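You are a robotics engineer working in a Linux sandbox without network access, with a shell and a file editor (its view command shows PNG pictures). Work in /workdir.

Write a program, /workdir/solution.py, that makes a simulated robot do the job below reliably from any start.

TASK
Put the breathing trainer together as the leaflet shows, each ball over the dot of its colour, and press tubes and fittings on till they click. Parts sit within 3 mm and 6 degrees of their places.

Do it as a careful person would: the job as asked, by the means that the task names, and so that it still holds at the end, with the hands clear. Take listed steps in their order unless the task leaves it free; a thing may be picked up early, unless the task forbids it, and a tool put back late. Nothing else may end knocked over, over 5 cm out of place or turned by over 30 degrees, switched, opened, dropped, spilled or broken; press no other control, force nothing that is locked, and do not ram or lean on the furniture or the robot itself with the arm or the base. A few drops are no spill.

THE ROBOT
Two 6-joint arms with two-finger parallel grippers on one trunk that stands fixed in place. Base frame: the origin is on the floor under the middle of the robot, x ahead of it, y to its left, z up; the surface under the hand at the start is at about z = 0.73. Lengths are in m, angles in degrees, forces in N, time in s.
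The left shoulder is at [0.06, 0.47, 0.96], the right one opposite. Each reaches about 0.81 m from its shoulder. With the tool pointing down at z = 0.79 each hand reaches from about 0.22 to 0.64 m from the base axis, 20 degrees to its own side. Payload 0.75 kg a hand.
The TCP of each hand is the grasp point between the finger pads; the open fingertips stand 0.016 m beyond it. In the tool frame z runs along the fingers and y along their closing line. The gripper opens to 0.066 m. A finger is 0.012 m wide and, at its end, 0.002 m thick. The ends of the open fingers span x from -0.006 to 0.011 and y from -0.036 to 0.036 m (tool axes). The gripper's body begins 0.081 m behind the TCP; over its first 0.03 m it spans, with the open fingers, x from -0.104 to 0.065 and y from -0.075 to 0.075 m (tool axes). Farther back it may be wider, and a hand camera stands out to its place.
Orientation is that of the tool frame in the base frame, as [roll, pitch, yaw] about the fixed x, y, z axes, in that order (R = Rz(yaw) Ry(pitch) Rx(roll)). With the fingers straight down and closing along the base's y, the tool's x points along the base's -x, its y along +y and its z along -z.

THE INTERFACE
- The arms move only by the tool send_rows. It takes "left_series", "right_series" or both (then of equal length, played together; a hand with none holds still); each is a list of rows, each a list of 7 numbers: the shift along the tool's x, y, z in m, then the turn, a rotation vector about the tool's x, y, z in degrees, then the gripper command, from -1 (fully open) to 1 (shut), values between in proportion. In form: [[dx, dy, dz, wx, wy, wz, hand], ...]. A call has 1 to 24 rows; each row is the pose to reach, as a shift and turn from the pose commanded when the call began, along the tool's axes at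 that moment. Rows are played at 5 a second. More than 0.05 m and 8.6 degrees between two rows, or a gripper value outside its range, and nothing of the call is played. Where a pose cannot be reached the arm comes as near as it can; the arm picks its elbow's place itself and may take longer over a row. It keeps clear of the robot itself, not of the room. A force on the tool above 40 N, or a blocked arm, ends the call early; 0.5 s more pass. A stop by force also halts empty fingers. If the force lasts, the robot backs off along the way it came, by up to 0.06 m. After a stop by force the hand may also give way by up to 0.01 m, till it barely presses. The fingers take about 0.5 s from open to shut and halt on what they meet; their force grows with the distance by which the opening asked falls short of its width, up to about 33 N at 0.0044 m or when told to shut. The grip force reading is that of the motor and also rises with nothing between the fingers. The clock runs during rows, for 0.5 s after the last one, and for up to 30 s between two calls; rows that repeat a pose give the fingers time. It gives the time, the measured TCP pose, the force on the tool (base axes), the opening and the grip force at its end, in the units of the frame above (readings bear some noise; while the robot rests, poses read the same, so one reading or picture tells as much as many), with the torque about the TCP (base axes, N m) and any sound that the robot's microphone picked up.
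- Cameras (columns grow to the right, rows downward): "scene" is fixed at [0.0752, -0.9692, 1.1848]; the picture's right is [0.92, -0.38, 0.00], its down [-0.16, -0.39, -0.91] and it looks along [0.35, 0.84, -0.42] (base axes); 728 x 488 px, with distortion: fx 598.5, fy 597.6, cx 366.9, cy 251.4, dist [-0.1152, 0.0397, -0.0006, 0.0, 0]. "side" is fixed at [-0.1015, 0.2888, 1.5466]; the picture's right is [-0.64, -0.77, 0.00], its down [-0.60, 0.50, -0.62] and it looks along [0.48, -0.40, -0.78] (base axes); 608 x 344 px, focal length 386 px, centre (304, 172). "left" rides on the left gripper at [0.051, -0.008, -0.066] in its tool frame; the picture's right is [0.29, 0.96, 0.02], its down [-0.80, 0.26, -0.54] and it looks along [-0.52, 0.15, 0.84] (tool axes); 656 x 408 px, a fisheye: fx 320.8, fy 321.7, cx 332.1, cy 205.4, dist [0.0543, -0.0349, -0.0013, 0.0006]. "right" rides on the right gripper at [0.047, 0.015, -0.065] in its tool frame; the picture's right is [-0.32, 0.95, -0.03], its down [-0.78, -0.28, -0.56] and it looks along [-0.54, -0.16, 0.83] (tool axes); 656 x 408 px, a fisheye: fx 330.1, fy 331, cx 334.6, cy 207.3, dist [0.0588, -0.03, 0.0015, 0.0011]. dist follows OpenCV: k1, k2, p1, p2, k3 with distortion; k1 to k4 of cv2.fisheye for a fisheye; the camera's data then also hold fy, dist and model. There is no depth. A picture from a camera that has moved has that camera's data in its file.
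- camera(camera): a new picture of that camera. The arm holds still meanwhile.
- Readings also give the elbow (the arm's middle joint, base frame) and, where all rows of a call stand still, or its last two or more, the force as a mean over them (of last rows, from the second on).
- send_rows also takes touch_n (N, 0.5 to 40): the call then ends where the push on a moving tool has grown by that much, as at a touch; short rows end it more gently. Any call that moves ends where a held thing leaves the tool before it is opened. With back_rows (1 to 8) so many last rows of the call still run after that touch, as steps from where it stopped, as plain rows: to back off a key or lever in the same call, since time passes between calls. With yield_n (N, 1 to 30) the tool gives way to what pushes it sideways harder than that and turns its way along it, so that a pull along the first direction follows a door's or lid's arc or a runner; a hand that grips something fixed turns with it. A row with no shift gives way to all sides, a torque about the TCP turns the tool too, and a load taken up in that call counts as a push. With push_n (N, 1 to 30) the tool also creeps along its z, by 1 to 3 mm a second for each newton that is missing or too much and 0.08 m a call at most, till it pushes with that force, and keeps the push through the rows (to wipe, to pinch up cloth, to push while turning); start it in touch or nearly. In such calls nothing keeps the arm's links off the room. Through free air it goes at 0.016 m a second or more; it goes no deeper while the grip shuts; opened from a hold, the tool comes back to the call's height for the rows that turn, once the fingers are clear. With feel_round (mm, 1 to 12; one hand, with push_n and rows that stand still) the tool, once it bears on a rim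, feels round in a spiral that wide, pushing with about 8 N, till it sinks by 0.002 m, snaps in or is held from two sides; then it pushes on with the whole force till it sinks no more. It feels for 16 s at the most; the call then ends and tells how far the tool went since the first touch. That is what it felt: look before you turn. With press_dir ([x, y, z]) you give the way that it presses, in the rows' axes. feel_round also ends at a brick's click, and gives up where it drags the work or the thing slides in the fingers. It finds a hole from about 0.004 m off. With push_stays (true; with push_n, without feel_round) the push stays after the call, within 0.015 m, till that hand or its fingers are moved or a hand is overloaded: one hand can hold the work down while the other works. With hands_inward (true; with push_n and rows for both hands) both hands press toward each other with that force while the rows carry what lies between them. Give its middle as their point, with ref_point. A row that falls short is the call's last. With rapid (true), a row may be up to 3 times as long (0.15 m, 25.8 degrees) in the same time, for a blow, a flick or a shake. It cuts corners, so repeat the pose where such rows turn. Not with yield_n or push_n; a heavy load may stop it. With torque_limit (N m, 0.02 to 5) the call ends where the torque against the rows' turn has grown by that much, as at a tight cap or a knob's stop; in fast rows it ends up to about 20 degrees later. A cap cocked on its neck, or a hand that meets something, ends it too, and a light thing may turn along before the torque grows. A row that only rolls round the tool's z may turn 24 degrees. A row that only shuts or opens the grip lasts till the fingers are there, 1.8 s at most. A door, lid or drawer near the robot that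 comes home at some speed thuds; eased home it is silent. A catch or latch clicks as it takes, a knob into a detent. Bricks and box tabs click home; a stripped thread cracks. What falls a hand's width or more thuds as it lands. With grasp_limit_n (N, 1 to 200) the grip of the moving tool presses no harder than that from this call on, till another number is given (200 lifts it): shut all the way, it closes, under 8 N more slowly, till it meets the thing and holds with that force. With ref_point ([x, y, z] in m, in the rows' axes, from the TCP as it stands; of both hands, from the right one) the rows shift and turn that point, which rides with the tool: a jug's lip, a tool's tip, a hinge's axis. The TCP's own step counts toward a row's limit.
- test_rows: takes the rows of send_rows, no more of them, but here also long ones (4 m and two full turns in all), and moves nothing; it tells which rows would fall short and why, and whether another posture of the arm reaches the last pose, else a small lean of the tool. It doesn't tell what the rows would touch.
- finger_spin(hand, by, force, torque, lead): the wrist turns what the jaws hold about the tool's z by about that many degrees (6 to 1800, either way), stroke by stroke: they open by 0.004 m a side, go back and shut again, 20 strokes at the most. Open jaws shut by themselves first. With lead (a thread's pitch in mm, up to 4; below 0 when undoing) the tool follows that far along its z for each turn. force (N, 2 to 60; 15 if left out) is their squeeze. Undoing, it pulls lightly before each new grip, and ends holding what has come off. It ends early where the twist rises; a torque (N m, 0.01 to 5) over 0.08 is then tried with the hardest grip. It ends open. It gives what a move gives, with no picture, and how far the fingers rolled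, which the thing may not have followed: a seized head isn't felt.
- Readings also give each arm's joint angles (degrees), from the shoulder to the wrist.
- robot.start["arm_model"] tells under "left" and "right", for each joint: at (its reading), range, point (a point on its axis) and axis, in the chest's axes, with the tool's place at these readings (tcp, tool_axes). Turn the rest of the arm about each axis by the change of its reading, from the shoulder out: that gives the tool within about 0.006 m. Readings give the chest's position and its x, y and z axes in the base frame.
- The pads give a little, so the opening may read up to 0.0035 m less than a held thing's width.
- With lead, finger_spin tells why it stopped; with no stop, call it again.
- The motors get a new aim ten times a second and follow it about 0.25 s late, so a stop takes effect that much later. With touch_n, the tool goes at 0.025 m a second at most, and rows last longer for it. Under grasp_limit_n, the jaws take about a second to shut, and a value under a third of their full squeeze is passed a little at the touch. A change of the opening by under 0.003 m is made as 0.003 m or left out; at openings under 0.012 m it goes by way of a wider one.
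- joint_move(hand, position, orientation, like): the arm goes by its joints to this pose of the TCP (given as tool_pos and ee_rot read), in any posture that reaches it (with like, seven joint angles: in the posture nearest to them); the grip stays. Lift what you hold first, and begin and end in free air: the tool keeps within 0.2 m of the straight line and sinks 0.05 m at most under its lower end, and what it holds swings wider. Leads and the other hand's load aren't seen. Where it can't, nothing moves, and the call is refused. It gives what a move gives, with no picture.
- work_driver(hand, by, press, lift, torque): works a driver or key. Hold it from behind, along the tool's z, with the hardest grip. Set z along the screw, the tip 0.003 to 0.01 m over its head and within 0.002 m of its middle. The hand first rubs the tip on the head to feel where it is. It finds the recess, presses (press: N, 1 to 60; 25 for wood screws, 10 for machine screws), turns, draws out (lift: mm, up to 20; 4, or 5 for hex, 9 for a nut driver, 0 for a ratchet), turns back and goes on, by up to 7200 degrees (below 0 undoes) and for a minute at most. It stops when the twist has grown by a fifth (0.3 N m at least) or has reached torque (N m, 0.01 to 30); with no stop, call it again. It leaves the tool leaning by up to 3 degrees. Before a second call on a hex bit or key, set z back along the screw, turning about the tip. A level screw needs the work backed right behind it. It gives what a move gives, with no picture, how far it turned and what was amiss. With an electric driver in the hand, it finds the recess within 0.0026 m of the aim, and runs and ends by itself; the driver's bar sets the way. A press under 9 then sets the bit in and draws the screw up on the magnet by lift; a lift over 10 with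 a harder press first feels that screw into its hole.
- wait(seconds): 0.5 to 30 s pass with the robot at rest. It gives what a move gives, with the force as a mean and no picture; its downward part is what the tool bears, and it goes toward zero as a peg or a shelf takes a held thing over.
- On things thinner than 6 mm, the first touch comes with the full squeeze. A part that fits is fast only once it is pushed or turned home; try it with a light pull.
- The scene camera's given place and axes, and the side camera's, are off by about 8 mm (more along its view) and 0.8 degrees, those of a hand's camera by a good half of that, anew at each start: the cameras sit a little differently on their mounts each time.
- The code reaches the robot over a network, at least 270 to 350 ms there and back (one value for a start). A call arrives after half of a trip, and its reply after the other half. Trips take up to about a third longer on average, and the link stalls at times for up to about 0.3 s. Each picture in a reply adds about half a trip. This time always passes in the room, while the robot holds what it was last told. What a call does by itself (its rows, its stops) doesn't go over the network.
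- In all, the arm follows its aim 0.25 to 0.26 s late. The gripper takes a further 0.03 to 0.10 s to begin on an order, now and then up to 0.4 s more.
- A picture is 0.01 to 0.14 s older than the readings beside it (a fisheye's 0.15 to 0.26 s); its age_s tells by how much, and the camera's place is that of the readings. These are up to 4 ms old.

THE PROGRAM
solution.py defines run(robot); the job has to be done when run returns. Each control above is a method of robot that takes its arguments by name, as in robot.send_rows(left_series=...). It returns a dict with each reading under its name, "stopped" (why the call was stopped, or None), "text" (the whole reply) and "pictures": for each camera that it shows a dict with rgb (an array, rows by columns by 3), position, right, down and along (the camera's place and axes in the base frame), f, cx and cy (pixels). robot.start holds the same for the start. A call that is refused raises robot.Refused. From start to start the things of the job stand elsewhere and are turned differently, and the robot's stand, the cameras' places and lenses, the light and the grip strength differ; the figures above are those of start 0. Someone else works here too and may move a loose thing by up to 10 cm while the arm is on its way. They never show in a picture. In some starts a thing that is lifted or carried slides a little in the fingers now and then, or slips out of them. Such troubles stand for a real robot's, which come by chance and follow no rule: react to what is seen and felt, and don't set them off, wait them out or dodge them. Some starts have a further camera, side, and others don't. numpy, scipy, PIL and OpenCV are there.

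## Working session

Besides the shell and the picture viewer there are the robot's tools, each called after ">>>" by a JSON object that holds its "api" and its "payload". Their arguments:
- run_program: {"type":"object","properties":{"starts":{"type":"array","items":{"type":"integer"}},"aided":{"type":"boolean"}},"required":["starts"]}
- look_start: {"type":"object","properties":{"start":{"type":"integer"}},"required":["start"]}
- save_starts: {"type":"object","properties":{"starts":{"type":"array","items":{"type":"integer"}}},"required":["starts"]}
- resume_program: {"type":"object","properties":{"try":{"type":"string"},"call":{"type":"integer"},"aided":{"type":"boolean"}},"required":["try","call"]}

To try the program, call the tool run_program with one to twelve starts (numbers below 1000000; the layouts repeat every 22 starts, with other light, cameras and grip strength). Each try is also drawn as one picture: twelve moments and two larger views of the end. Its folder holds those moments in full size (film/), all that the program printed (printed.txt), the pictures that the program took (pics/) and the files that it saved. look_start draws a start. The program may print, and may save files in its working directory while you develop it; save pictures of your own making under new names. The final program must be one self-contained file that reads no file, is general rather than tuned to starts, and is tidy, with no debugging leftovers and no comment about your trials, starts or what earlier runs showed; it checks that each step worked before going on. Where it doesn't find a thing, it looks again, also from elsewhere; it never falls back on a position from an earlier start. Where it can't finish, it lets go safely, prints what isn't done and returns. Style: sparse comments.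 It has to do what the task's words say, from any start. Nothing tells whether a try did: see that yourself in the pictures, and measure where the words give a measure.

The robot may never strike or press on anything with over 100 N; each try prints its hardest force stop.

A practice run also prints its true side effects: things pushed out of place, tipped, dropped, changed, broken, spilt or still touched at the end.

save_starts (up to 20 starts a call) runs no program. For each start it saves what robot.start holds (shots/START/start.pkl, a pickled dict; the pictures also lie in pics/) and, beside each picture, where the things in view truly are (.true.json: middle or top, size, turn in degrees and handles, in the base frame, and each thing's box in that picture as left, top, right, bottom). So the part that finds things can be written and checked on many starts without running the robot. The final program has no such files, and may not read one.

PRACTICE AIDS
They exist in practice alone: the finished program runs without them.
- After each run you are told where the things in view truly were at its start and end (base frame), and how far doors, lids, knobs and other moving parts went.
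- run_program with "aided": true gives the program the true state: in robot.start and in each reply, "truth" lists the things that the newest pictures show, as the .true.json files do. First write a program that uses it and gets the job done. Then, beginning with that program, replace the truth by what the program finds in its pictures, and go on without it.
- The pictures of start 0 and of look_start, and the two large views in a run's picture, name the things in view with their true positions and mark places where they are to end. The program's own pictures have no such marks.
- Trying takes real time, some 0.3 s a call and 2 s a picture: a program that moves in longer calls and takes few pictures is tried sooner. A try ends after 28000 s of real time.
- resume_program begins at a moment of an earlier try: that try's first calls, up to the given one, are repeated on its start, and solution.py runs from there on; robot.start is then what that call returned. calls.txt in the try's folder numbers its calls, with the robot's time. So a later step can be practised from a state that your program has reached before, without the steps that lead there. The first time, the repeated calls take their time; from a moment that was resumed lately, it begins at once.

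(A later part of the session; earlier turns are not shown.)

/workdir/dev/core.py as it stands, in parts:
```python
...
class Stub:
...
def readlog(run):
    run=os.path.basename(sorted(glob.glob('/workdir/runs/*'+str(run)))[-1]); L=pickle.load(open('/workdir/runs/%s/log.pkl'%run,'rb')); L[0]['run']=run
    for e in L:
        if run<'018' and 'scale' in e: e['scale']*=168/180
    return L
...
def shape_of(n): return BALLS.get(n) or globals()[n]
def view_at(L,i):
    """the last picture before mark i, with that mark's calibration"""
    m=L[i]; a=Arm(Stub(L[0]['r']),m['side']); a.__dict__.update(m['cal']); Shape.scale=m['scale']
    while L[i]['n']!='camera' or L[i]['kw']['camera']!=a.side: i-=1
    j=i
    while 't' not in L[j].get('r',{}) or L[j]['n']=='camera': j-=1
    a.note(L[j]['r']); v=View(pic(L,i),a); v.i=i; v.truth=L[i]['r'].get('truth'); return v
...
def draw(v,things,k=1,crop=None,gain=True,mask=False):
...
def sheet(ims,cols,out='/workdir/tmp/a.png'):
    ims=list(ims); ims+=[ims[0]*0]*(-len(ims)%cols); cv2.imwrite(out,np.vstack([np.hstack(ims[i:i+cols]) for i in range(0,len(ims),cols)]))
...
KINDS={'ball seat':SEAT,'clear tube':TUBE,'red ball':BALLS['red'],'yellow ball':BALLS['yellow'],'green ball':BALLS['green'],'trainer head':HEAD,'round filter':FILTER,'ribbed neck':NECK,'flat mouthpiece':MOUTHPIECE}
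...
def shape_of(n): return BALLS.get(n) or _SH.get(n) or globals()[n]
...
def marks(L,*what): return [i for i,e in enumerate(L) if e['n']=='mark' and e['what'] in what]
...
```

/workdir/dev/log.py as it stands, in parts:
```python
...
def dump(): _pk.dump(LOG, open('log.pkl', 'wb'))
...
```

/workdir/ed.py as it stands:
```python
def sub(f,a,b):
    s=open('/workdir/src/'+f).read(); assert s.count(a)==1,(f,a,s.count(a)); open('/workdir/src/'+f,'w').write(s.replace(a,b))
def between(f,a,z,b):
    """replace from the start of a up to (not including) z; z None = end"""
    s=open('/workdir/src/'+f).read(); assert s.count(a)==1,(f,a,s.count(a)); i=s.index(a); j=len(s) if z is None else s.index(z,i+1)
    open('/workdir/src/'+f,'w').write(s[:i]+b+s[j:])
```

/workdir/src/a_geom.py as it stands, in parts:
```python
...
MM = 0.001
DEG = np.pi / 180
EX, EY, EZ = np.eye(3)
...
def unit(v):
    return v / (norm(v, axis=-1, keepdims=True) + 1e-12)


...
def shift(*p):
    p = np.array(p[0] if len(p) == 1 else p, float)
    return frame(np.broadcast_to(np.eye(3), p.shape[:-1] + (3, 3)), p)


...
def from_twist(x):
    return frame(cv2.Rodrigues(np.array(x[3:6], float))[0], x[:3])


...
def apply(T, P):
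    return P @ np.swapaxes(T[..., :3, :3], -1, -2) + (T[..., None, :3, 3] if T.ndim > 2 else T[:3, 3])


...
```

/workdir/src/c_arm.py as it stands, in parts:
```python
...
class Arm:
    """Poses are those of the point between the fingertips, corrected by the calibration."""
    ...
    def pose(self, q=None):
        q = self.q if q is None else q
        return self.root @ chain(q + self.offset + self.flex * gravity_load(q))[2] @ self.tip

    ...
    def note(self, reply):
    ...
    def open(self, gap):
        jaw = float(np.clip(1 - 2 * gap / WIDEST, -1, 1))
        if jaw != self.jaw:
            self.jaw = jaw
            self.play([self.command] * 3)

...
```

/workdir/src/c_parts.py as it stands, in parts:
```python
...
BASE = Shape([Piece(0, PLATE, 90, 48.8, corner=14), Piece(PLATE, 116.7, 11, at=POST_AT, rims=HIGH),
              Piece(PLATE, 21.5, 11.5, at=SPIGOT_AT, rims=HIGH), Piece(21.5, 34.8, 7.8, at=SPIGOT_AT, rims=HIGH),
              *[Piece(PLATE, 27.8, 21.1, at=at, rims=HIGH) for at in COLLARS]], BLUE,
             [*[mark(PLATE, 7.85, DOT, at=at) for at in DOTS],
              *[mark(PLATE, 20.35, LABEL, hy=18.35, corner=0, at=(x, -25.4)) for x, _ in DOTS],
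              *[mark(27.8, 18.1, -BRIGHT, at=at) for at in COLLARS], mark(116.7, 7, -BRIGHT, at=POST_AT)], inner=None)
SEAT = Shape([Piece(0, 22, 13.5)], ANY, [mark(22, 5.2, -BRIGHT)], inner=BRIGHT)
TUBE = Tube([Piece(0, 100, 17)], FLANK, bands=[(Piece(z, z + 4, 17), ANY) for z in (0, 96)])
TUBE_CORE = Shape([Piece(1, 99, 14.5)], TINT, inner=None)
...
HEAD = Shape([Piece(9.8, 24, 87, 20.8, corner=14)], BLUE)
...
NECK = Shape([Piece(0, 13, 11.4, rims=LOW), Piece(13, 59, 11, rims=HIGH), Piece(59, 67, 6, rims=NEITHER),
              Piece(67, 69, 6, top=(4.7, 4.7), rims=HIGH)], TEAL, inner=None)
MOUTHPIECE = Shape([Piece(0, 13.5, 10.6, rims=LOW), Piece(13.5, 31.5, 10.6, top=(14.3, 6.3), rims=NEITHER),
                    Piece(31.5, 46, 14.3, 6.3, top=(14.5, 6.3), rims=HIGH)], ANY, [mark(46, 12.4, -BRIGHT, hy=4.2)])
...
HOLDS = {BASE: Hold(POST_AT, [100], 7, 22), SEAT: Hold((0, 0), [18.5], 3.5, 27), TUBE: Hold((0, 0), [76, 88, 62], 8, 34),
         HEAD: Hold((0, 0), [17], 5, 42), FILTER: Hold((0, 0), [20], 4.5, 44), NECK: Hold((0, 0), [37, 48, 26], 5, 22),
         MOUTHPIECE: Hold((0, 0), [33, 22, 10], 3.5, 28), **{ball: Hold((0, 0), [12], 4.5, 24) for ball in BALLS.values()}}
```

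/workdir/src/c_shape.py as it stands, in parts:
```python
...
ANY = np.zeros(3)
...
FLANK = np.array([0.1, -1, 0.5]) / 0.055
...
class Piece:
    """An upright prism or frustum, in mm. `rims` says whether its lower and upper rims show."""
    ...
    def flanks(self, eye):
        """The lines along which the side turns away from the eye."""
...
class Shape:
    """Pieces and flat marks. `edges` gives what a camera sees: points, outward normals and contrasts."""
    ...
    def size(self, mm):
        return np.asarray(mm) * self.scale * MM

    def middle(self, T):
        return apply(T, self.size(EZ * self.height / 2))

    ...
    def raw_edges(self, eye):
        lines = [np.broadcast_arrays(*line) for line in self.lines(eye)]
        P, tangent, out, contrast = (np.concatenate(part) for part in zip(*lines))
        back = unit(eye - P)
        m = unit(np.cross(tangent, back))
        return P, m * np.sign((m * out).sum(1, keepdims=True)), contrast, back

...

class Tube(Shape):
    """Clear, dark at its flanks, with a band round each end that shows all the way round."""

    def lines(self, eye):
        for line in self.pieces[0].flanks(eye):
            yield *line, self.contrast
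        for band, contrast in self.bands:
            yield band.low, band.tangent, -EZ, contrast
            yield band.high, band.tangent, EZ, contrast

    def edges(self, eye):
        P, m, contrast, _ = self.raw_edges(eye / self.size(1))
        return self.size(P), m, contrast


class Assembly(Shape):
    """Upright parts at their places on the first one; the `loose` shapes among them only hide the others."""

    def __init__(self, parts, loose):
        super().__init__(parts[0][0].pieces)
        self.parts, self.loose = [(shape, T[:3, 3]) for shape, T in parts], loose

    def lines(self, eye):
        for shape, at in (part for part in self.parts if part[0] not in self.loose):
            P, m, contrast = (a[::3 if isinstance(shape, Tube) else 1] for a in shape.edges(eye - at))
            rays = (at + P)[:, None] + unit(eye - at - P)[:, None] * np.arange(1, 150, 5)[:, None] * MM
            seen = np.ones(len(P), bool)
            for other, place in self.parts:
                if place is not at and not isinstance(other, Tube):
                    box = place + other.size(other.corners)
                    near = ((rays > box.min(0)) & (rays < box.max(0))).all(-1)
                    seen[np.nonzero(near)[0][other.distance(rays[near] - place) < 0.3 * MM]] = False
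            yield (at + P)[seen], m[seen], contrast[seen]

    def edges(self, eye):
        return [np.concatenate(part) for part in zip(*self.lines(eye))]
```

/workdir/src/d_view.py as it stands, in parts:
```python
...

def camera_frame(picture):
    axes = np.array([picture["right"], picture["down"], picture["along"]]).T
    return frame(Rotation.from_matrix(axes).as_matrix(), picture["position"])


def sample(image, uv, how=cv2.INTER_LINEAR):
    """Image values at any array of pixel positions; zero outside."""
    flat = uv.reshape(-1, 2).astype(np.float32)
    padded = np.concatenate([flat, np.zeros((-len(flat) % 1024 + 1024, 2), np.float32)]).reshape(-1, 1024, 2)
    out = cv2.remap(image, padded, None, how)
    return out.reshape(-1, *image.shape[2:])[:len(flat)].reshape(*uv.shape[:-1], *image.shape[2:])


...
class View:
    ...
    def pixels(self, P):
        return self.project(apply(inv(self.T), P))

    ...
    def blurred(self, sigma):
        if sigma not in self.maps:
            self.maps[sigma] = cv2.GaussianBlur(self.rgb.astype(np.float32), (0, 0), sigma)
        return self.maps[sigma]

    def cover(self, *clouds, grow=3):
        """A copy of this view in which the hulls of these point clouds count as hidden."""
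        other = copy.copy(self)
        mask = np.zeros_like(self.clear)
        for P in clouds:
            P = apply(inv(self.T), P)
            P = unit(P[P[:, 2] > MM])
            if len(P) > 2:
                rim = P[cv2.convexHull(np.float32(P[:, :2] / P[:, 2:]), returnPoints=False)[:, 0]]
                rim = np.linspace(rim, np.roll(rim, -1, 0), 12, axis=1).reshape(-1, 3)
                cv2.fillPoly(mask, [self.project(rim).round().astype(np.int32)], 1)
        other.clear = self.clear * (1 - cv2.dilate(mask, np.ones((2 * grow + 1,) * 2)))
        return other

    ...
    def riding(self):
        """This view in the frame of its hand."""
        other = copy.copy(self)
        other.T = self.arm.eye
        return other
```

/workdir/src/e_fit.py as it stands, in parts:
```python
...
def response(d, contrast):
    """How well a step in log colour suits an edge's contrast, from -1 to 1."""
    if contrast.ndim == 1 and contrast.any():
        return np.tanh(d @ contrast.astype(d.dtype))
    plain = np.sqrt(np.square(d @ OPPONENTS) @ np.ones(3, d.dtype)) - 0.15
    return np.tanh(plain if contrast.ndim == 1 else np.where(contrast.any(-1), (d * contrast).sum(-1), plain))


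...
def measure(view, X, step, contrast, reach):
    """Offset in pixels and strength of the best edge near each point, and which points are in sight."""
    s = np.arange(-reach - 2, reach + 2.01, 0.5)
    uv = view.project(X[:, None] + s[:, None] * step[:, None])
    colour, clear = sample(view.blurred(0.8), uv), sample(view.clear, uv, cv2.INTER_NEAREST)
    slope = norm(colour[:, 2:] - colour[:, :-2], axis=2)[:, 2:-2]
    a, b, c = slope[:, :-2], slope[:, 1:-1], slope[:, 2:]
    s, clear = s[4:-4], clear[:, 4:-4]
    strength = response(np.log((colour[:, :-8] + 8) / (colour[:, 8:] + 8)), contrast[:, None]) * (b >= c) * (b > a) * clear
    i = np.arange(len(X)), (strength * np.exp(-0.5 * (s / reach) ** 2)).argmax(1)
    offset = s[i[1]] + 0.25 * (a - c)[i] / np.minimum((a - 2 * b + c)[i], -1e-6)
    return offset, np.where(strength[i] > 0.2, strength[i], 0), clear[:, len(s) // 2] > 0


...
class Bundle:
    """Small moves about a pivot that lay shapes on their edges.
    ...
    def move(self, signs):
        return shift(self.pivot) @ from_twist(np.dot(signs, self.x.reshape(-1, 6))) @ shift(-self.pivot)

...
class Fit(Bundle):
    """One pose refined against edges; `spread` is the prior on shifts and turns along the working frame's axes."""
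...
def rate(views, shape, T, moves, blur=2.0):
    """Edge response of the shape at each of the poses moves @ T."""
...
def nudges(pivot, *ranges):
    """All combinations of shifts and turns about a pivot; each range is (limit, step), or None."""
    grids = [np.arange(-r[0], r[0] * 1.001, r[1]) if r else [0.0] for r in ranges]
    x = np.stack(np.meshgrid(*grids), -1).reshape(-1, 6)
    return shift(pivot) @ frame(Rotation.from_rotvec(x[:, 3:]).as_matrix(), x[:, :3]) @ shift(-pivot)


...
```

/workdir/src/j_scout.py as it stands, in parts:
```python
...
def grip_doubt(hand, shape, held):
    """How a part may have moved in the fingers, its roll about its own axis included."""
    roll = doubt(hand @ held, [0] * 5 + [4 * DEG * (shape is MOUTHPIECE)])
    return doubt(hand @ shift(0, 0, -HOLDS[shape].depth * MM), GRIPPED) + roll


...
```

```bash
cd /workdir/dev; export OMP_NUM_THREADS=1; python rep.py 019_start236 marks,truth,calls 236 276 | cut -c1-170; python rep.py 019_start236 stock | cut -c1-400; cat sv.py sj.py
```

```text
236    send_rows l (392,61,786) gap 31.2 [ 2.7 -0.5  0.6] 
237    send_rows l (392,62,856) gap 31.2 [ 0.4 -0.6 -2.8] 
240 base l BASE 0.71 207.0 [0.1 1.1 0.6] [-0.4 -0.1  0. ] 
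241 home l SEAT 0.63 62.0 [ 0.1 -0.7  1. ] [ 0.1 -0.1 -0. ] 
242 attempt tube for the red ball 0 None 
243 choose 1.4
244    joint_move l (467,197,862) gap 31.2 [ 4.  -3.  -1.7] 
245    joint_move l (345,330,826) gap 31.2 [ 1.6 -1.6 -4.8] 
246    send_rows l (345,330,826) gap 66.0 [ 1.7 -1.  -4.7] 
249 sight l TUBE 0.49 148.0 [ 8.4 -5.8 -1.2] [-0.7 -1.3  0.1] TUBE(390,299,755) t92 y151
250    send_rows l (345,330,826) gap 48.0 [ 1.4 -0.7 -5.4] 
251    joint_move l (364,312,798) gap 48.0 [-1.8  1.2  3.8] 
254 sight l TUBE 0.39 171.0 [-3.8  2.5  1.1] [ 0.6  1.  -0.1] TUBE(386,302,756) t91 y150
255    send_rows l (362,313,786) gap 48.0 [-2.   0.   3.4] 
256    send_rows l (362,315,768) gap 48.0 [-1.   1.2  3.9] 
257 down [-1.1  1.  -0.2] lean 51
258    send_rows l (362,314,768) gap 31.2 [-1.7  0.2  4.6] 
259 shut 31.2
260   TRUTH send_rows tube(387,301,799) t90 y-121
260    send_rows l (363,314,809) gap 31.2 [ 1.6 -0.3 -5.5] 
263 held l TUBE 0.46 0.33 [-1.7 -2.2  8.6] [5.5 1.9 0.3] 
264   TRUTH joint_move tube(416,287,931) t70 y-177
264    joint_move l (390,302,934) gap 31.2 [ 2.5 -0.8 -3.5] 
265 REFUSED it found no way there; nothing moved
266 REFUSED it found no way there; nothing moved
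267   TRUTH joint_move tube(475,245,889) t90 y78
267    joint_move l (447,252,899) gap 31.2 [-2.4  2.3  1.4] 
268   TRUTH joint_move tube(482,169,856) t118 y54
268    joint_move l (459,171,878) gap 31.2 [-3.8  2.1  0. ] 
269   TRUTH joint_move tube(356,-12,876) t175 y55
269    joint_move l (358,-12,907) gap 31.2 [-4.5  4.2 -0.6] 
272 held l TUBE 0.24 0.24 [ 0.4 -0.1 -0.8] [0.2 0.5 0.2] 
273 base l BASE 0.73 187.0 [0.2 0.9 0.9] [-0.6 -0.1 -0.1] 
274 joint l TUBE [0.2 0.  0.6] [-0.2  0.   0. ] 35/134
275   TRUTH send_rows tube(354,-12,847) t175 y54
275    send_rows l (357,-11,877) gap 31.2 [ 0.7 -0.1  1.6] 
58 stock NECK(452,-327,750) t82 y113; MOUTHPIECE(455,-261,750) t95 y-58; HEAD(523,-196,753) t0 y-86; FILTER(466,-185,761) t3 y-5
59 stock NECK(452,-327,750) t82 y113; MOUTHPIECE(455,-261,750) t95 y-58; HEAD(523,-196,753) t0 y-86; FILTER(466,-185,761) t3 y-5; yellow(292,134,748) t0 y0; SEAT(477,141,747) t1 y0; red(494,343,753) t0 y0; SEAT(282,319,751) t20 y-9; SEAT(386,233,751) t0 y0; green(276,236,747) t0 y0; TUBE(574,161,752) t89 y46; TUBE(381,305,756) t90 y150; TUBE(550,268,759) t89 y130
81 REFUSED it found no way there; nothing moved
82 REFUSED it found no way there; nothing moved
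265 REFUSED it found no way there; nothing moved
266 REFUSED it found no way there; nothing moved
411 HEARD thud, thud
427 attempt tube for the yellow ball 1 the base is no longer there ['insert', 'approach', 'align']
451 attempt tube for the yellow ball 2 the base is not in sight ['regain', 'find_base']
473 attempt tube for the yellow ball 3 the base is not in sight ['regain', 'find_base']
495 attempt tube for the yellow ball 4 the base is not in sight ['regain', 'find_base']
517 attempt tube for the yellow ball 5 the base is not in sight ['regain', 'find_base']
539 attempt tube for the yellow ball 6 the base is not in sight ['regain', 'find_base']
561 attempt tube for the yellow ball 7 the base is not in sight ['regain', 'find_base']
# python sv.py [p] RUN:MARK ...  full views with the mark's fit
from core import *
ims=[]; plain=False
for a in sys.argv[1:]:
    if a in 'pd': plain=a=='p'; continue
    r,i=a.split(':'); L=readlog(r); i=int(i); m=L[i]
    if m['n']=='camera':
        im=pic(L,i)['rgb'][...,::-1].astype('f'); ims.append(cv2.resize(np.clip(im*230/np.percentile(im,98),0,255).astype('u1'),(656,408))); continue
    v=view_at(L,i)
    if m['what']=='held': v=v.riding()
    ims.append(draw(v,[] if plain else [(shape_of(m['shape']),m['T'])],1))
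sheet(ims,2)
# python sj.py ZOOM CROP p|d RUN:MARK...   the views of a joint mark
from core import *
k=float(sys.argv[1]); crop=int(sys.argv[2]); ims=[]
for a in sys.argv[4:]:
    r,i=a.split(':'); L=readlog(r); i=int(i); m=L[i]; j=job_at(L,max(q for q in marks(L,'attempt') if q<i)); sh=shape_of(m['shape'])
    for side,idx,T in m['cams']:
        v=views_in(L,j,idx-1,idx+1)[0]; v.T=T
        if sys.argv[3]=='p': ims.append(cv2.getRectSubPix(draw(v,[],k),(crop,crop),tuple(map(float,(v.pixels(sh.middle(m['T']))+.5)*k))))
        else: ims.append(draw(v,[(sh,m['T'])]+[(shape_of(s),m['base']@h) for s,h in m['fitted'][-1:]],k,crop))
sheet(ims,min(len(ims),1500//crop))
```

```bash
cd /workdir/dev; export OMP_NUM_THREADS=1; python sv.py 236:254 236:263 236:272 236:409
```

```text
(no output)
```

View /workdir/tmp/a.png

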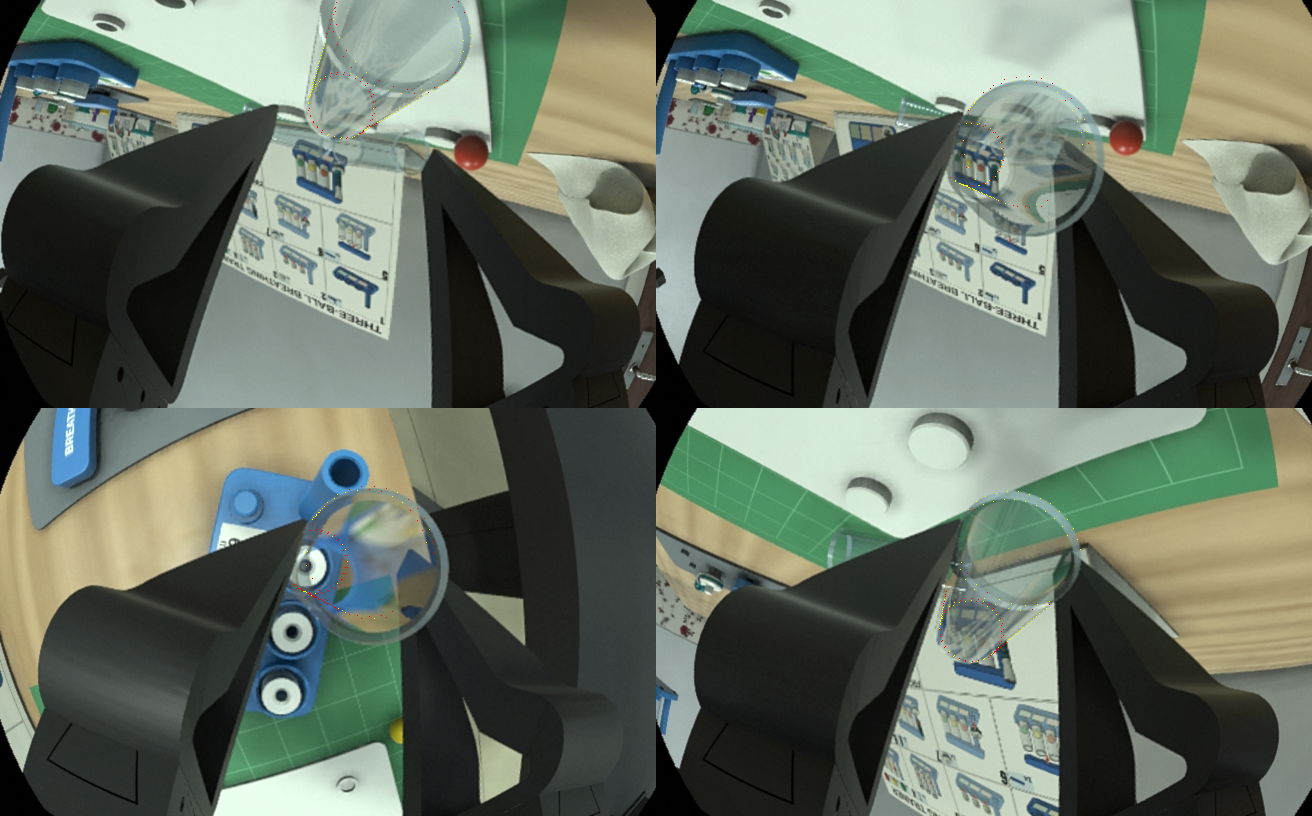

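```bash
cd /workdir/dev; export OMP_NUM_THREADS=1; cat >> core.py <<'E'
NM={v:k for k,v in KINDS.items()}; NM[BASE]='breathing trainer base'
def true_at(L,i,shape,p):
    while 'r' not in L[i]: i-=1
    c=[t for t in L[i]['r'].get('truth') or [] if t['name']==NM[shape]]
    return min(c,key=lambda t:norm(p-t['centre'])) if c else None
def gauge(L):
    """rigid move from the calibrated frame to the true one"""
    A,B=[],[]
    for i in marks(L,'sight','base'):
        m=L[i]; sh=shape_of(m['shape']); Shape.scale=m['scale']; p=sh.middle(m['T'])+(HEAD.size(4.9)*EZ if sh is HEAD else 0)*0; t=true_at(L,i,sh,p)
        if t and m['score']>.4 and norm(p-t['centre'])<.012: A.append(p); B.append(t['centre'])
    if not A: return np.eye(4)
    A,B=np.array(A),np.array(B); c=shift(A.mean(0))
    x=least_squares(lambda x:np.r_[(apply(c@from_twist(x)@inv(c),A)-B).ravel()*1000,x[3:]/.01],np.zeros(6),loss='soft_l1').x
    return c@from_twist(x)@inv(c)
def runs(*pats): return sorted(os.path.basename(os.path.dirname(f)) for p in pats for f in glob.glob('/workdir/runs/%s*/log.pkl'%p))
E
cat > he.py <<'E'
# errors of the held pose against the truth
from core import *
np.set_printoptions(precision=1)
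for run in runs(*sys.argv[2:]):
    L=readlog(run); G=gauge(L); out=[]; n=0
    for i in marks(L,'held'):
        m=L[i]; sh=shape_of(m['shape']); Shape.scale=m['scale']; H=G@m['pose']; t=true_at(L,i,sh,sh.middle(H@m['T']))
        if not t: continue
        p=apply(inv(H),np.array(t['centre'])); e0,e1=(sh.middle(m['T0'])-p)*1000,(sh.middle(m['T'])-p)*1000; n+=1
        if max(norm(e0),norm(e1))>float(sys.argv[1]): print(run[-3:],i,m['shape'][:5],e0,e1,'%.2f %.2f'%(m['seen'],m['score']))
E
python he.py 4.5 018 019
```

```text
Traceback (most recent call last):
  File "/workdir/dev/he.py", line 10, in <module>
    if max(norm(e0),norm(e1))>float(sys.argv[1]): print(run[-3:],i,m['shape'][:5],e0,e1,'%.2f %.2f'%(m['seen'],m['score']))
                                                                                        ~~~~~~~~~~~^~~~~~~~~~~~~~~~~~~~~~~
TypeError: must be real number, not tuple
```

```bash
cd /workdir/dev; export OMP_NUM_THREADS=1; python he.py 4.5 019
```

```text
227 272 TUBE [ 0.4 -1.  -0.7] [-3.6 -4.2 -2.8] 0.30 0.40
227 278 TUBE [-4.1 -4.6 -2.8] [-3.8 -4.7 -3.2] 0.40 0.40
227 284 TUBE [-2.6 -5.2 -3.3] [-2.5 -5.4 -3.5] 0.44 0.44
227 305 TUBE [-4.2 -5.  -4.3] [-15.9  -2.8 -17.8] 0.19 0.37
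227 329 TUBE [-13.2  -3.9 -15.5] [-13.   -4.3 -15.8] 0.26 0.26
227 348 TUBE [-12.3  -3.9 -15.6] [-14.2  -5.7 -15.1] 0.32 0.32
227 367 TUBE [-12.2  -5.3 -13.6] [-18.6  -5.7 -29.9] 0.24 0.37
227 386 TUBE [-18.6  -6.2 -29.5] [-32.3  -6.4 -29.6] 0.22 0.37
227 405 TUBE [-31.6  -6.8 -30. ] [-32.9  -6.6 -30.1] 0.39 0.39
227 448 TUBE [-32.9  -5.3 -30.5] [-47.6  -1.8 -23. ] 0.21 0.38
227 454 TUBE [-48.3  -2.6 -22.2] [-50.7   3.5 -23. ] 0.20 0.35
227 477 TUBE [-50.8   3.9 -23. ] [-38.5   4.3 -28.4] 0.17 0.37
227 502 TUBE [-37.4   4.5 -27.9] [-37.1   5.1 -39.4] 0.17 0.40
227 937 TUBE [ 0.6  0.8 -1.3] [ 1.3 -4.5 -5.7] 0.34 0.51
227 948 TUBE [ 0.3 -4.5 -5.6] [ 0.3 -4.4 -5.4] 0.54 0.54
227 1082 yello [-1.5  1.   4.3] [-0.6  0.8  1.8] 0.51 0.51
228 768 MOUTH [-3.3 -1.   3.7] [-0.5 -0.8 10.6] 0.19 0.36
228 774 MOUTH [-1.3  0.   9.3] [-1.4  0.   8.5] 0.38 0.38
228 780 MOUTH [-1.2  0.3  8.2] [ 1.2  0.8 -2.9] 0.31 0.48
230 394 TUBE [ 3.9 -0.1 -3.1] [ 3.5 -0.4 -2.8] 0.36 0.36
230 400 TUBE [ 3.6 -0.4 -3.5] [ 3.6 -0.4 -3.5] 0.36 0.36
233 529 green [0.8 1.4 5.1] [2.  1.5 3.3] 0.52 0.52
233 586 HEAD [-2.6 -1.3  3.6] [-3.3 -1.4  4. ] 0.74 0.74
234 262 TUBE [-2.9 -0.4  9.2] [ 1.8 -0.9  0.6] 0.28 0.46
234 874 MOUTH [-9.8 -1.   0.6] [-2.3 -1.1  4.1] 0.14 0.38
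234 895 MOUTH [-3.1 -1.6  3.6] [-3.  -1.5  3.4] 0.43 0.43
236 263 TUBE [-2.4  1.   4.5] [-4.1 -1.1 13.1] 0.33 0.46
236 272 TUBE [-2.3 -2.2 13.6] [-1.9 -2.3 12.8] 0.24 0.24
236 278 TUBE [-2.5 -2.8 11.7] [-15.8  -1.4  11.1] 0.22 0.32
236 311 TUBE [-14.6  -0.5  11.8] [-13.8   0.4  10.8] 0.32 0.32
236 336 TUBE [-13.1  -0.   10.5] [-14.1   0.7  11.6] 0.36 0.36
```

```bash
cd /workdir/dev; export OMP_NUM_THREADS=1; cat > sl.py <<'E'
# true slides of held parts, and moves of things that no hand holds
from core import *
np.set_printoptions(precision=1)
for run in runs(*sys.argv[1:]):
    L=readlog(run); G=gauge(L); ms=marks(L,'held')
    for s in marks(L,'shut'):
        h=[i for i in ms if s<i<s+8]
        if not h: continue
        m=L[h[0]]; sh=shape_of(m['shape']); a=Arm(Stub(L[0]['r']),m['side']); a.__dict__.update(m['cal']); Shape.scale=m['scale']; last=None; g0=L[s]['gap']; tag=''
        for i in range(s-1,len(L)):
            e=L[i]
            if e['n']=='mark' and e['what'] in('peck','let','attempt','aside'): 
                if e['what'] in('peck','let'): break
            if 't' not in e.get('r',{}) or e['n']=='camera': continue
            a.note(e['r']); H=G@a.pose()
            if a.gap>g0+.004: break
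            t=true_at(L,i,sh,sh.middle(H@m['T0']))
            if not t: continue
            p=apply(inv(H),np.array(t['centre']))*1000; ax=H[:3,:3]@m['T0'][:3,2]; tl=min(t['tilt'],180-t['tilt'])-np.arccos(abs(ax[2]))/DEG
            if last is not None and norm(p-last[0])>3.5: print(run[-3:],i,e['n'],m['shape'],p-last[0],'gap %.1f>%.1f'%(last[1]*1000,a.gap*1000),'tilt %.0f>%.0f'%(last[2],tl))
            last=p,a.gap,tl
            if a.gap<.007: break
E
python sl.py 018 019
```

```text
223 175 send_rows SEAT [ 9.6  0.6 14.8] gap 23.4>23.8 tilt -0>-0
226 744 joint_move HEAD [-1.   3.   1.8] gap 38.2>38.2 tilt -0>1
226 766 joint_move HEAD [-1.1  0.9 -3.3] gap 38.2>38.2 tilt 0>-0
226 775 joint_move HEAD [ 1.6 -1.9  3.8] gap 38.2>38.2 tilt -0>1
226 806 joint_move HEAD [ 2.1 -2.1  3.2] gap 38.2>38.2 tilt -1>1
226 828 joint_move HEAD [-0.9  2.  -3.5] gap 38.2>38.2 tilt -1>-1
226 846 joint_move HEAD [ 1.7 -1.5  4. ] gap 38.2>38.2 tilt -1>1
230 391 joint_move TUBE [-3.2  0.7  3.4] gap 31.9>31.9 tilt -0>1
234 327 joint_move TUBE [ 3.8 -7.2  0.9] gap 31.2>31.2 tilt -1>-0
234 328 joint_move TUBE [-2.2  5.2  0.6] gap 31.2>31.2 tilt -0>-1
237 274 joint_move TUBE [ 2.2 -5.  -0.2] gap 32.5>32.5 tilt -1>-0
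```

```bash
cd /workdir/dev; export OMP_NUM_THREADS=1; cat > zc.py <<'E'
# python zc.py ZOOM CROP p|0|d RUN:MARK ... crops round a held/sight mark
from core import *
k=float(sys.argv[1]); crop=int(sys.argv[2]); ims=[]; logs={}
for a in sys.argv[3:]:
    if len(a)==1: mode=a; continue
    r,i=a.split(':'); L=logs[r]=logs.get(r) or readlog(r); i=int(i); m=L[i]; v=view_at(L,i); sh=shape_of(m['shape'])
    if m['what']=='held': v=v.riding()
    T=m['T0' if mode!='d' else 'T']; uv=v.pixels(apply(T,sh.size(sh.corners))); c=(uv.min(0)+uv.max(0))/2
    ims.append(cv2.getRectSubPix(draw(v,[] if mode=='p' else [(sh,T)],k),(crop,crop),tuple(map(float,((c+.5)*k).round()))))
sheet(ims,min(len(ims),1500//crop))
E
python zc.py 2.4 480 p 227:272 227:305 227:937 236:409 234:262 230:394
```

```text
(no output)
```

View /workdir/tmp/a.png

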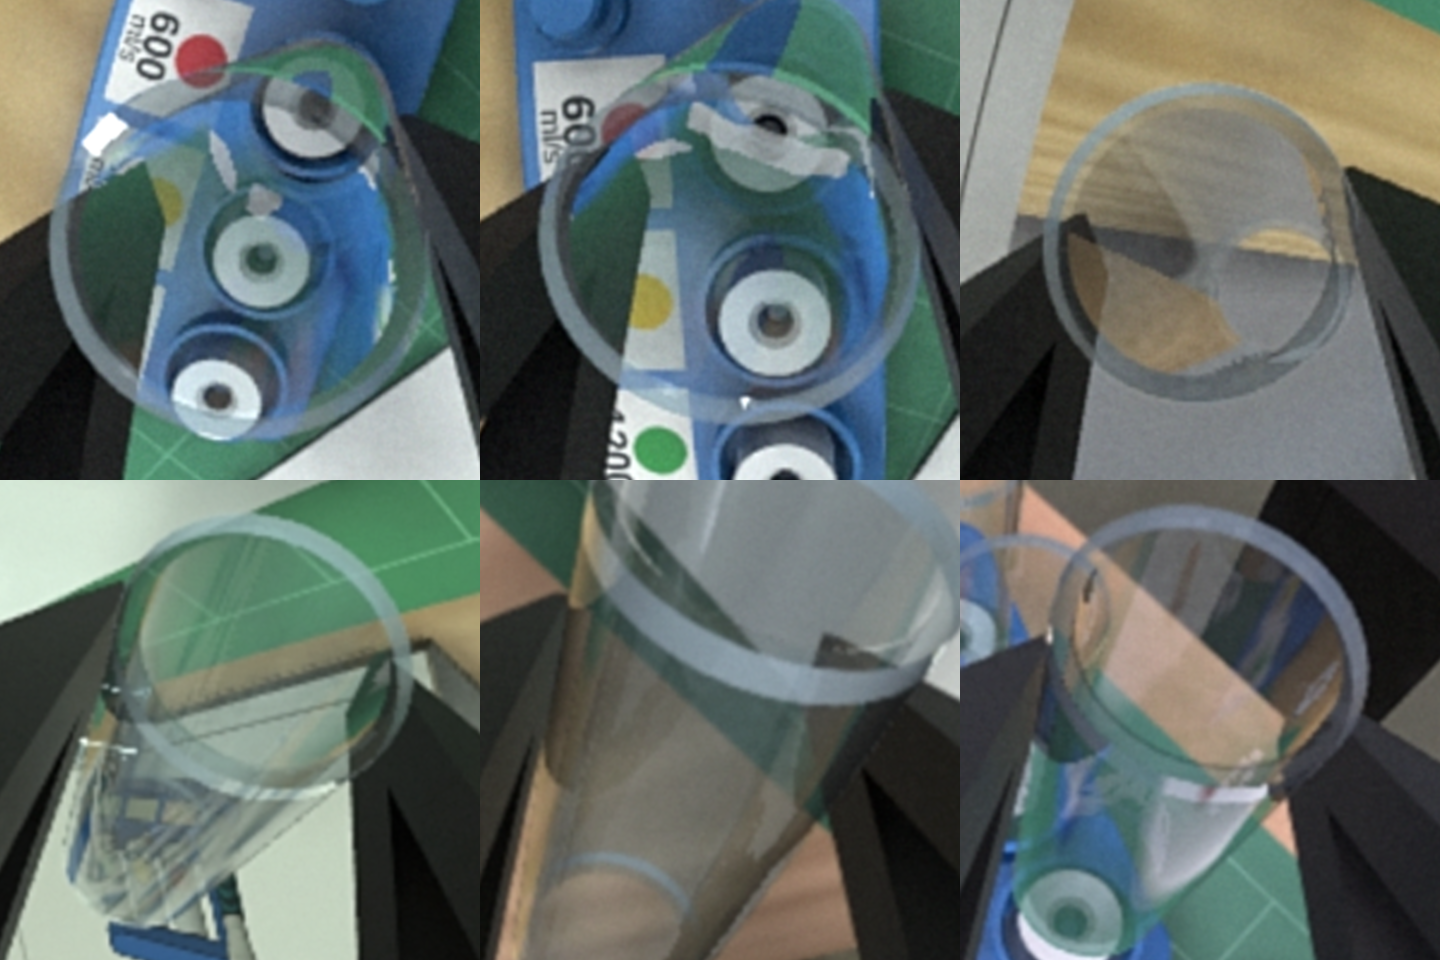

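```bash
cd /workdir; cp -r src src_old5; python - <<'E'
from ed import *
sub('d_view.py','''    def cover(self''','''    def squareness(self, uv, way):
        """The share of the colour's slope at these pixels that runs the given way."""
        if "slopes" not in self.maps:
            dy, dx = np.gradient(self.blurred(1.0), axis=(0, 1))
            products = cv2.GaussianBlur(np.stack([(a * b).sum(-1) for a, b in ((dx, dx), (dx, dy), (dy, dy))], -1), (0, 0), SQ[2])
            self.maps["slopes"] = products / (products[..., :1] + products[..., 2:] + 1e-6)
        return (sample(self.maps["slopes"], uv) * way[..., [0, 0, 1]] * way[..., [0, 1, 1]] * [1, 2, 1]).sum(-1)

    def cover(self''')
sub('d_view.py','def camera_frame','SQ = [0.65, 0.2, 0.6, 1]\ndef camera_frame')
sub('e_fit.py','''* (b >= c) * (b > a) * clear
''','''* (b >= c) * (b > a) * clear
    strength *= np.clip((view.squareness(uv[:, 4:-4], unit(uv[:, -1:] - uv[:, :1])) - SQ[0]) / SQ[1], 0, 1)
''')
sub('e_fit.py','response(np.log((colour[:, :-8] + 8) / (colour[:, 8:] + 8)),','response(SQ[3] * np.log((colour[:, :-8] + 8) / (colour[:, 8:] + 8)),')
E
cd dev; cat > t20.py <<'E'
# held parts: score of the true pose against the best false one
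from core import *
from multiprocessing import Pool
VAR=[[-9,.2,.6,1],[.65,.2,.6,1],[.75,.17,.6,1],[.75,.17,.6,2],[.82,.13,.6,2],[.75,.17,1.2,3]]
def one(run):
    L=readlog(run); G=gauge(L); out=[]
    for i in marks(L,'held'):
        m=L[i]; sh=shape_of(m['shape']); Shape.scale=m['scale']; H=G@m['pose']; t=true_at(L,i,sh,sh.middle(H@m['T']))
        if not t or sh not in(TUBE,MOUTHPIECE,NECK,SEAT) or (sh is SEAT and i%3): continue
        p=apply(inv(H),np.array(t['centre'])); T=min([m['T0'],m['T']],key=lambda T:norm(sh.middle(T)-p)-.001*(T is m['T']))
        if norm(sh.middle(T)-p)>.004: continue
        view=view_at(L,i).riding(); pivot=-HOLDS[sh].depth*MM*EZ
        def settled(T):
            b=Bundle([(view,sh,T,[1])],pivot,[2*grip_doubt(shift(-pivot),sh,T)],(9,6,4,3,2,2)); return b.score,b.move([1])@T
        slides=nudges(pivot,(12*MM,3*MM),None,(12*MM,3*MM),None,(24*DEG,4*DEG),None); S=slides@T
        far=lambda S:np.maximum(norm((S-T)[...,:3,3],axis=-1),norm(((S-T)@shift(sh.size(sh.height*EZ)))[...,:3,3],axis=-1))
        r=rate([view],sh,T,slides,4.0)-(far(S)<.006); starts=S[np.argsort(-r)[:24:3]]; row=[]
        for v in VAR:
            SQ[:]=v; a=settled(T); row.append((a[0],max([0]+[s for s,S in map(settled,starts) if far(S)>.005]),far(a[1])*1000))
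        out.append((run,i,m['shape'],norm(apply(inv(T),view.T[:3,3])[:2]),np.array(row)))
    return out
if __name__=='__main__':
    R=sum(Pool(2).map(one,runs('019')),[]); pickle.dump(R,open('/workdir/tmp/t20.pkl','wb'))
    for nm,sel in [('endon',lambda r:r[2]=='TUBE' and r[3]<.03),('tube',lambda r:r[2]=='TUBE' and r[3]>=.03),*[(n,lambda r,n=n:r[2]==n) for n in('MOUTHPIECE','NECK','SEAT')]]:
        A=np.array([r[4] for r in R if sel(r)]); print(nm,len(A))
        for k,v in enumerate(VAR): print('  ',v,'true',np.percentile(A[:,k,0],[0,10,50]),'false',np.percentile(A[:,k,1],[50,90,100]),'ratio',np.percentile(A[:,k,1]/A[:,k,0],[50,90,100]),'move',np.percentile(A[:,k,2],[50,100]))
E
export OMP_NUM_THREADS=1; time python t20.py
```

```text
endon 43
   [-9, 0.2, 0.6, 1] true [0.26 0.36 0.43] false [0.37 0.48 0.53] ratio [0.86 1.19 1.38] move [0.19 4.05]
   [0.65, 0.2, 0.6, 1] true [0.26 0.29 0.37] false [0.33 0.43 0.51] ratio [0.83 1.31 1.68] move [0.35 4.  ]
   [0.75, 0.17, 0.6, 1] true [0.23 0.26 0.33] false [0.29 0.42 0.51] ratio [0.79 1.29 1.71] move [0.32 4.18]
   [0.75, 0.17, 0.6, 2] true [0.28 0.29 0.36] false [0.32 0.45 0.52] ratio [0.79 1.21 1.56] move [0.33 3.99]
   [0.82, 0.13, 0.6, 2] true [0.24 0.27 0.34] false [0.3  0.43 0.52] ratio [0.78 1.28 1.8 ] move [0.7  4.14]
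   [0.75, 0.17, 1.2, 3] true [0.29 0.31 0.37] false [0.34 0.48 0.57] ratio [0.81 1.18 1.46] move [0.35 4.41]
tube 68
   [-9, 0.2, 0.6, 1] true [0.31 0.36 0.43] false [0.35 0.4  0.5 ] ratio [0.8  0.98 1.33] move [0.08 2.98]
   [0.65, 0.2, 0.6, 1] true [0.25 0.29 0.37] false [0.29 0.37 0.45] ratio [0.8  1.05 1.42] move [0.13 2.73]
   [0.75, 0.17, 0.6, 1] true [0.22 0.26 0.33] false [0.26 0.35 0.43] ratio [0.81 1.09 1.52] move [0.16 4.67]
   [0.75, 0.17, 0.6, 2] true [0.26 0.29 0.38] false [0.3  0.37 0.46] ratio [0.78 1.04 1.48] move [0.19 4.67]
   [0.82, 0.13, 0.6, 2] true [0.23 0.26 0.35] false [0.27 0.36 0.44] ratio [0.79 1.1  1.54] move [0.24 4.62]
   [0.75, 0.17, 1.2, 3] true [0.27 0.3  0.39] false [0.31 0.39 0.48] ratio [0.78 1.08 1.41] move [0.22 4.65]
MOUTHPIECE 24
   [-9, 0.2, 0.6, 1] true [0.49 0.61 0.7 ] false [0.5  0.54 0.56] ratio [0.68 0.8  0.82] move [0.06 1.14]
   [0.65, 0.2, 0.6, 1] true [0.41 0.58 0.69] false [0.48 0.51 0.55] ratio [0.68 0.78 0.82] move [0.07 1.22]
   [0.75, 0.17, 0.6, 1] true [0.41 0.55 0.68] false [0.44 0.49 0.53] ratio [0.64 0.78 0.82] move [0.08 1.12]
   [0.75, 0.17, 0.6, 2] true [0.41 0.57 0.7 ] false [0.44 0.52 0.59] ratio [0.64 0.79 0.86] move [0.08 1.14]
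   [0.82, 0.13, 0.6, 2] true [0.4  0.55 0.69] false [0.43 0.51 0.57] ratio [0.64 0.78 0.85] move [0.09 1.15]
   [0.75, 0.17, 1.2, 3] true [0.42 0.57 0.71] false [0.45 0.53 0.6 ] ratio [0.64 0.8  0.88] move [0.09 1.14]
NECK 20
   [-9, 0.2, 0.6, 1] true [0.19 0.36 0.47] false [0.34 0.41 0.48] ratio [0.71 0.9  1.03] move [0.26 0.99]
   [0.65, 0.2, 0.6, 1] true [0.15 0.3  0.45] false [0.32 0.39 0.48] ratio [0.71 0.89 0.93] move [0.25 1.24]
   [0.75, 0.17, 0.6, 1] true [0.15 0.27 0.44] false [0.3  0.38 0.48] ratio [0.68 0.9  1.03] move [0.24 1.11]
   [0.75, 0.17, 0.6, 2] true [0.24 0.32 0.5 ] false [0.36 0.41 0.52] ratio [0.72 0.88 0.94] move [0.21 1.31]
   [0.82, 0.13, 0.6, 2] true [0.23 0.3  0.49] false [0.34 0.4  0.52] ratio [0.67 0.9  0.95] move [0.23 1.3 ]
   [0.75, 0.17, 1.2, 3] true [0.27 0.34 0.5 ] false [0.37 0.42 0.52] ratio [0.73 0.88 0.95] move [0.21 1.42]
SEAT 30
   [-9, 0.2, 0.6, 1] true [0.29 0.42 0.49] false [0.37 0.44 0.47] ratio [0.74 0.86 1.02] move [0.09 0.38]
   [0.65, 0.2, 0.6, 1] true [0.28 0.4  0.48] false [0.34 0.41 0.46] ratio [0.69 0.88 1.03] move [0.13 0.67]
   [0.75, 0.17, 0.6, 1] true [0.28 0.4  0.47] false [0.33 0.41 0.45] ratio [0.71 0.95 1.05] move [0.14 0.63]
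   [0.75, 0.17, 0.6, 2] true [0.37 0.42 0.48] false [0.35 0.42 0.5 ] ratio [0.7  0.91 1.06] move [0.11 0.38]
   [0.82, 0.13, 0.6, 2] true [0.34 0.4  0.46] false [0.32 0.4  0.49] ratio [0.68 0.91 1.1 ] move [0.13 0.65]
   [0.75, 0.17, 1.2, 3] true [0.38 0.43 0.47] false [0.34 0.42 0.51] ratio [0.69 0.92 1.12] move [0.13 0.64]
real	0m51.403s
user	1m39.702s
sys	0m1.226s
```

```bash
cd /workdir; cp src/d_view.py tmp/d_view_sq.py; cp src_old5/d_view.py src_old5/e_fit.py src/; cd dev; export OMP_NUM_THREADS=1; python zc.py 2.4 480 0 227:272 227:937 d 236:409 234:262 230:394 236:400
```

```text
(no output)
```

View /workdir/tmp/a.png

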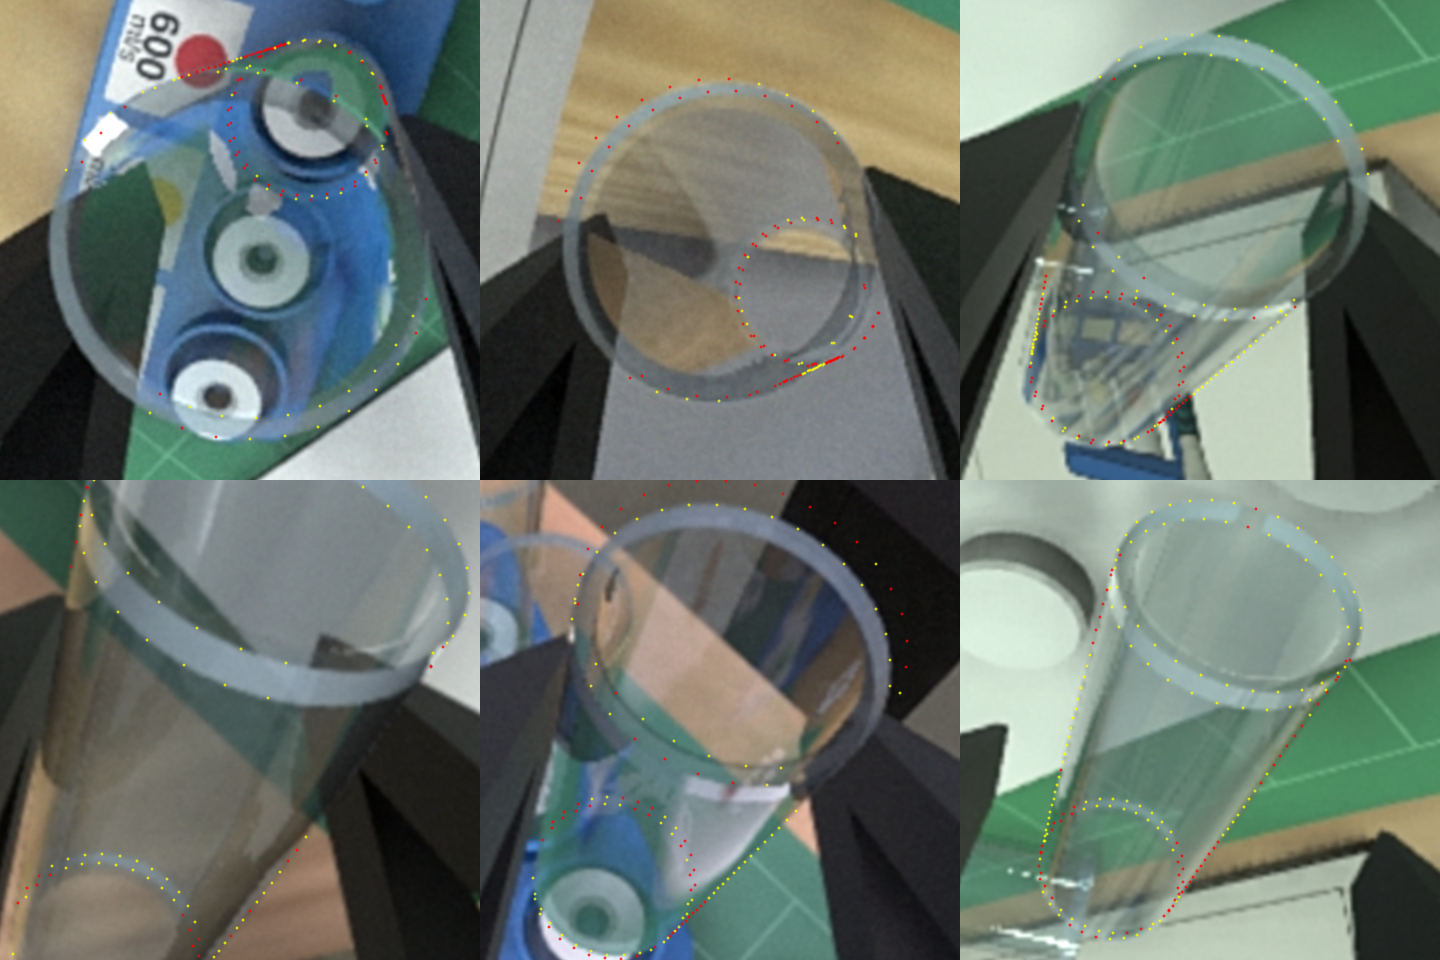

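```bash
cd /workdir; python - <<'E'
from ed import *
between('c_shape.py','class Tube(Shape):','class Assembly','''class Tube(Shape):
    """Clear, dark at its flanks, with a band round each end that shows all the way round."""
    WALL, BAND, GRAZE, STEP = 1.0, 3.0, 1.0, 0.011

    def lines(self, eye):
        def thinned(P, *rest):
            gone = np.cumsum(norm(np.diff(unit(P - eye), axis=0), axis=1))
            keep = np.nonzero(np.diff(gone // self.STEP, prepend=-1))[0]
            return [a[keep] for a in np.broadcast_arrays(P, *rest)]

        r, t = self.pieces[0].half[0, 0], np.linspace(0, 2 * np.pi, 96)
        for P, tangent, out in self.pieces[0].flanks(eye):
            yield thinned(np.linspace(P[0], P[-1], 80), tangent, out, self.contrast)
        radial = np.c_[np.cos(t), np.sin(t), 0 * t]
        tangent = np.cross(EZ, radial)
        for z, sign in itertools.product((self.BAND / 2, self.height - self.BAND / 2), (1, -1)):
            P = (r - self.WALL / 2) * radial + z * EZ
            out = sign * np.cross(tangent, eye - P)
            P = P + (np.sign((out * radial).sum(1, keepdims=True)) * radial * self.WALL + np.sign(out) * EZ * self.BAND) / 2
            yield thinned(P, tangent, out, ANY)

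    def edges(self, eye):
        P, m, contrast, _ = self.raw_edges(eye / self.size(1))
        return self.size(P), m, contrast


''')
sub('c_parts.py','TUBE = Tube([Piece(0, 100, 17)], FLANK, bands=[(Piece(z, z + 4, 17), ANY) for z in (0, 96)])','TUBE = Tube([Piece(0, 100, 17)], FLANK)')
E
cd dev; cat > t21.py <<'E'
# tube model dimensions on close views
from core import *
from multiprocessing import Pool
VAR=[(w,b,r) for w in(0,.6,1,1.4) for b in(2.5,3,3.5,4) for r in(17,)]+[(1,3,16.7),(1,3,17.3)]
def cases(run):
    L=readlog(run); G=gauge(L)
    for i in marks(L,'held','sight'):
        m=L[i]; sh=shape_of(m['shape']); Shape.scale=m['scale']; H=G@m['pose'] if m['what']=='held' else G; t=true_at(L,i,sh,sh.middle(H@m['T']))
        if not t or sh is not TUBE: continue
        p=apply(inv(H),np.array(t['centre'])); T=min([m['T0'],m['T']],key=lambda T:norm(sh.middle(T)-p)-.001*(T is m['T']))
        if norm(sh.middle(T)-p)>.004: continue
        v=view_at(L,i); yield i,m['what'],(v.riding() if m['what']=='held' else v),T
def one(run):
    out=[]
    for i,w,v,T in cases(run):
        row=[]
        for Tube.WALL,Tube.BAND,r in VAR:
            sh=Tube([Piece(0,100,r)],FLANK); row.append(max(Fit([v],sh,T@shift(0,0,z),[2*MM]*3+[2*DEG]*3,(4,3,2,2)).score for z in(-.002,.002)))
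        out.append(row)
    return out
if __name__=='__main__':
    R=np.array(sum(Pool(2).map(one,runs('019')),[])); print(len(R))
    for v,s in zip(VAR,R.mean(0)): print(v,'%.3f'%s,end='; ')
E
export OMP_NUM_THREADS=1; time python t21.py
```

```text
177
(0, 2.5, 17) 0.411; (0, 3, 17) 0.419; (0, 3.5, 17) 0.454; (0, 4, 17) 0.448; (0.6, 2.5, 17) 0.415; (0.6, 3, 17) 0.430; (0.6, 3.5, 17) 0.411; (0.6, 4, 17) 0.388; (1, 2.5, 17) 0.398; (1, 3, 17) 0.393; (1, 3.5, 17) 0.378; (1, 4, 17) 0.364; (1.4, 2.5, 17) 0.386; (1.4, 3, 17) 0.381; (1.4, 3.5, 17) 0.372; (1.4, 4, 17) 0.361; (1, 3, 16.7) 0.388; (1, 3, 17.3) 0.402; 
real	0m31.924s
user	0m56.844s
sys	0m0.594s
```

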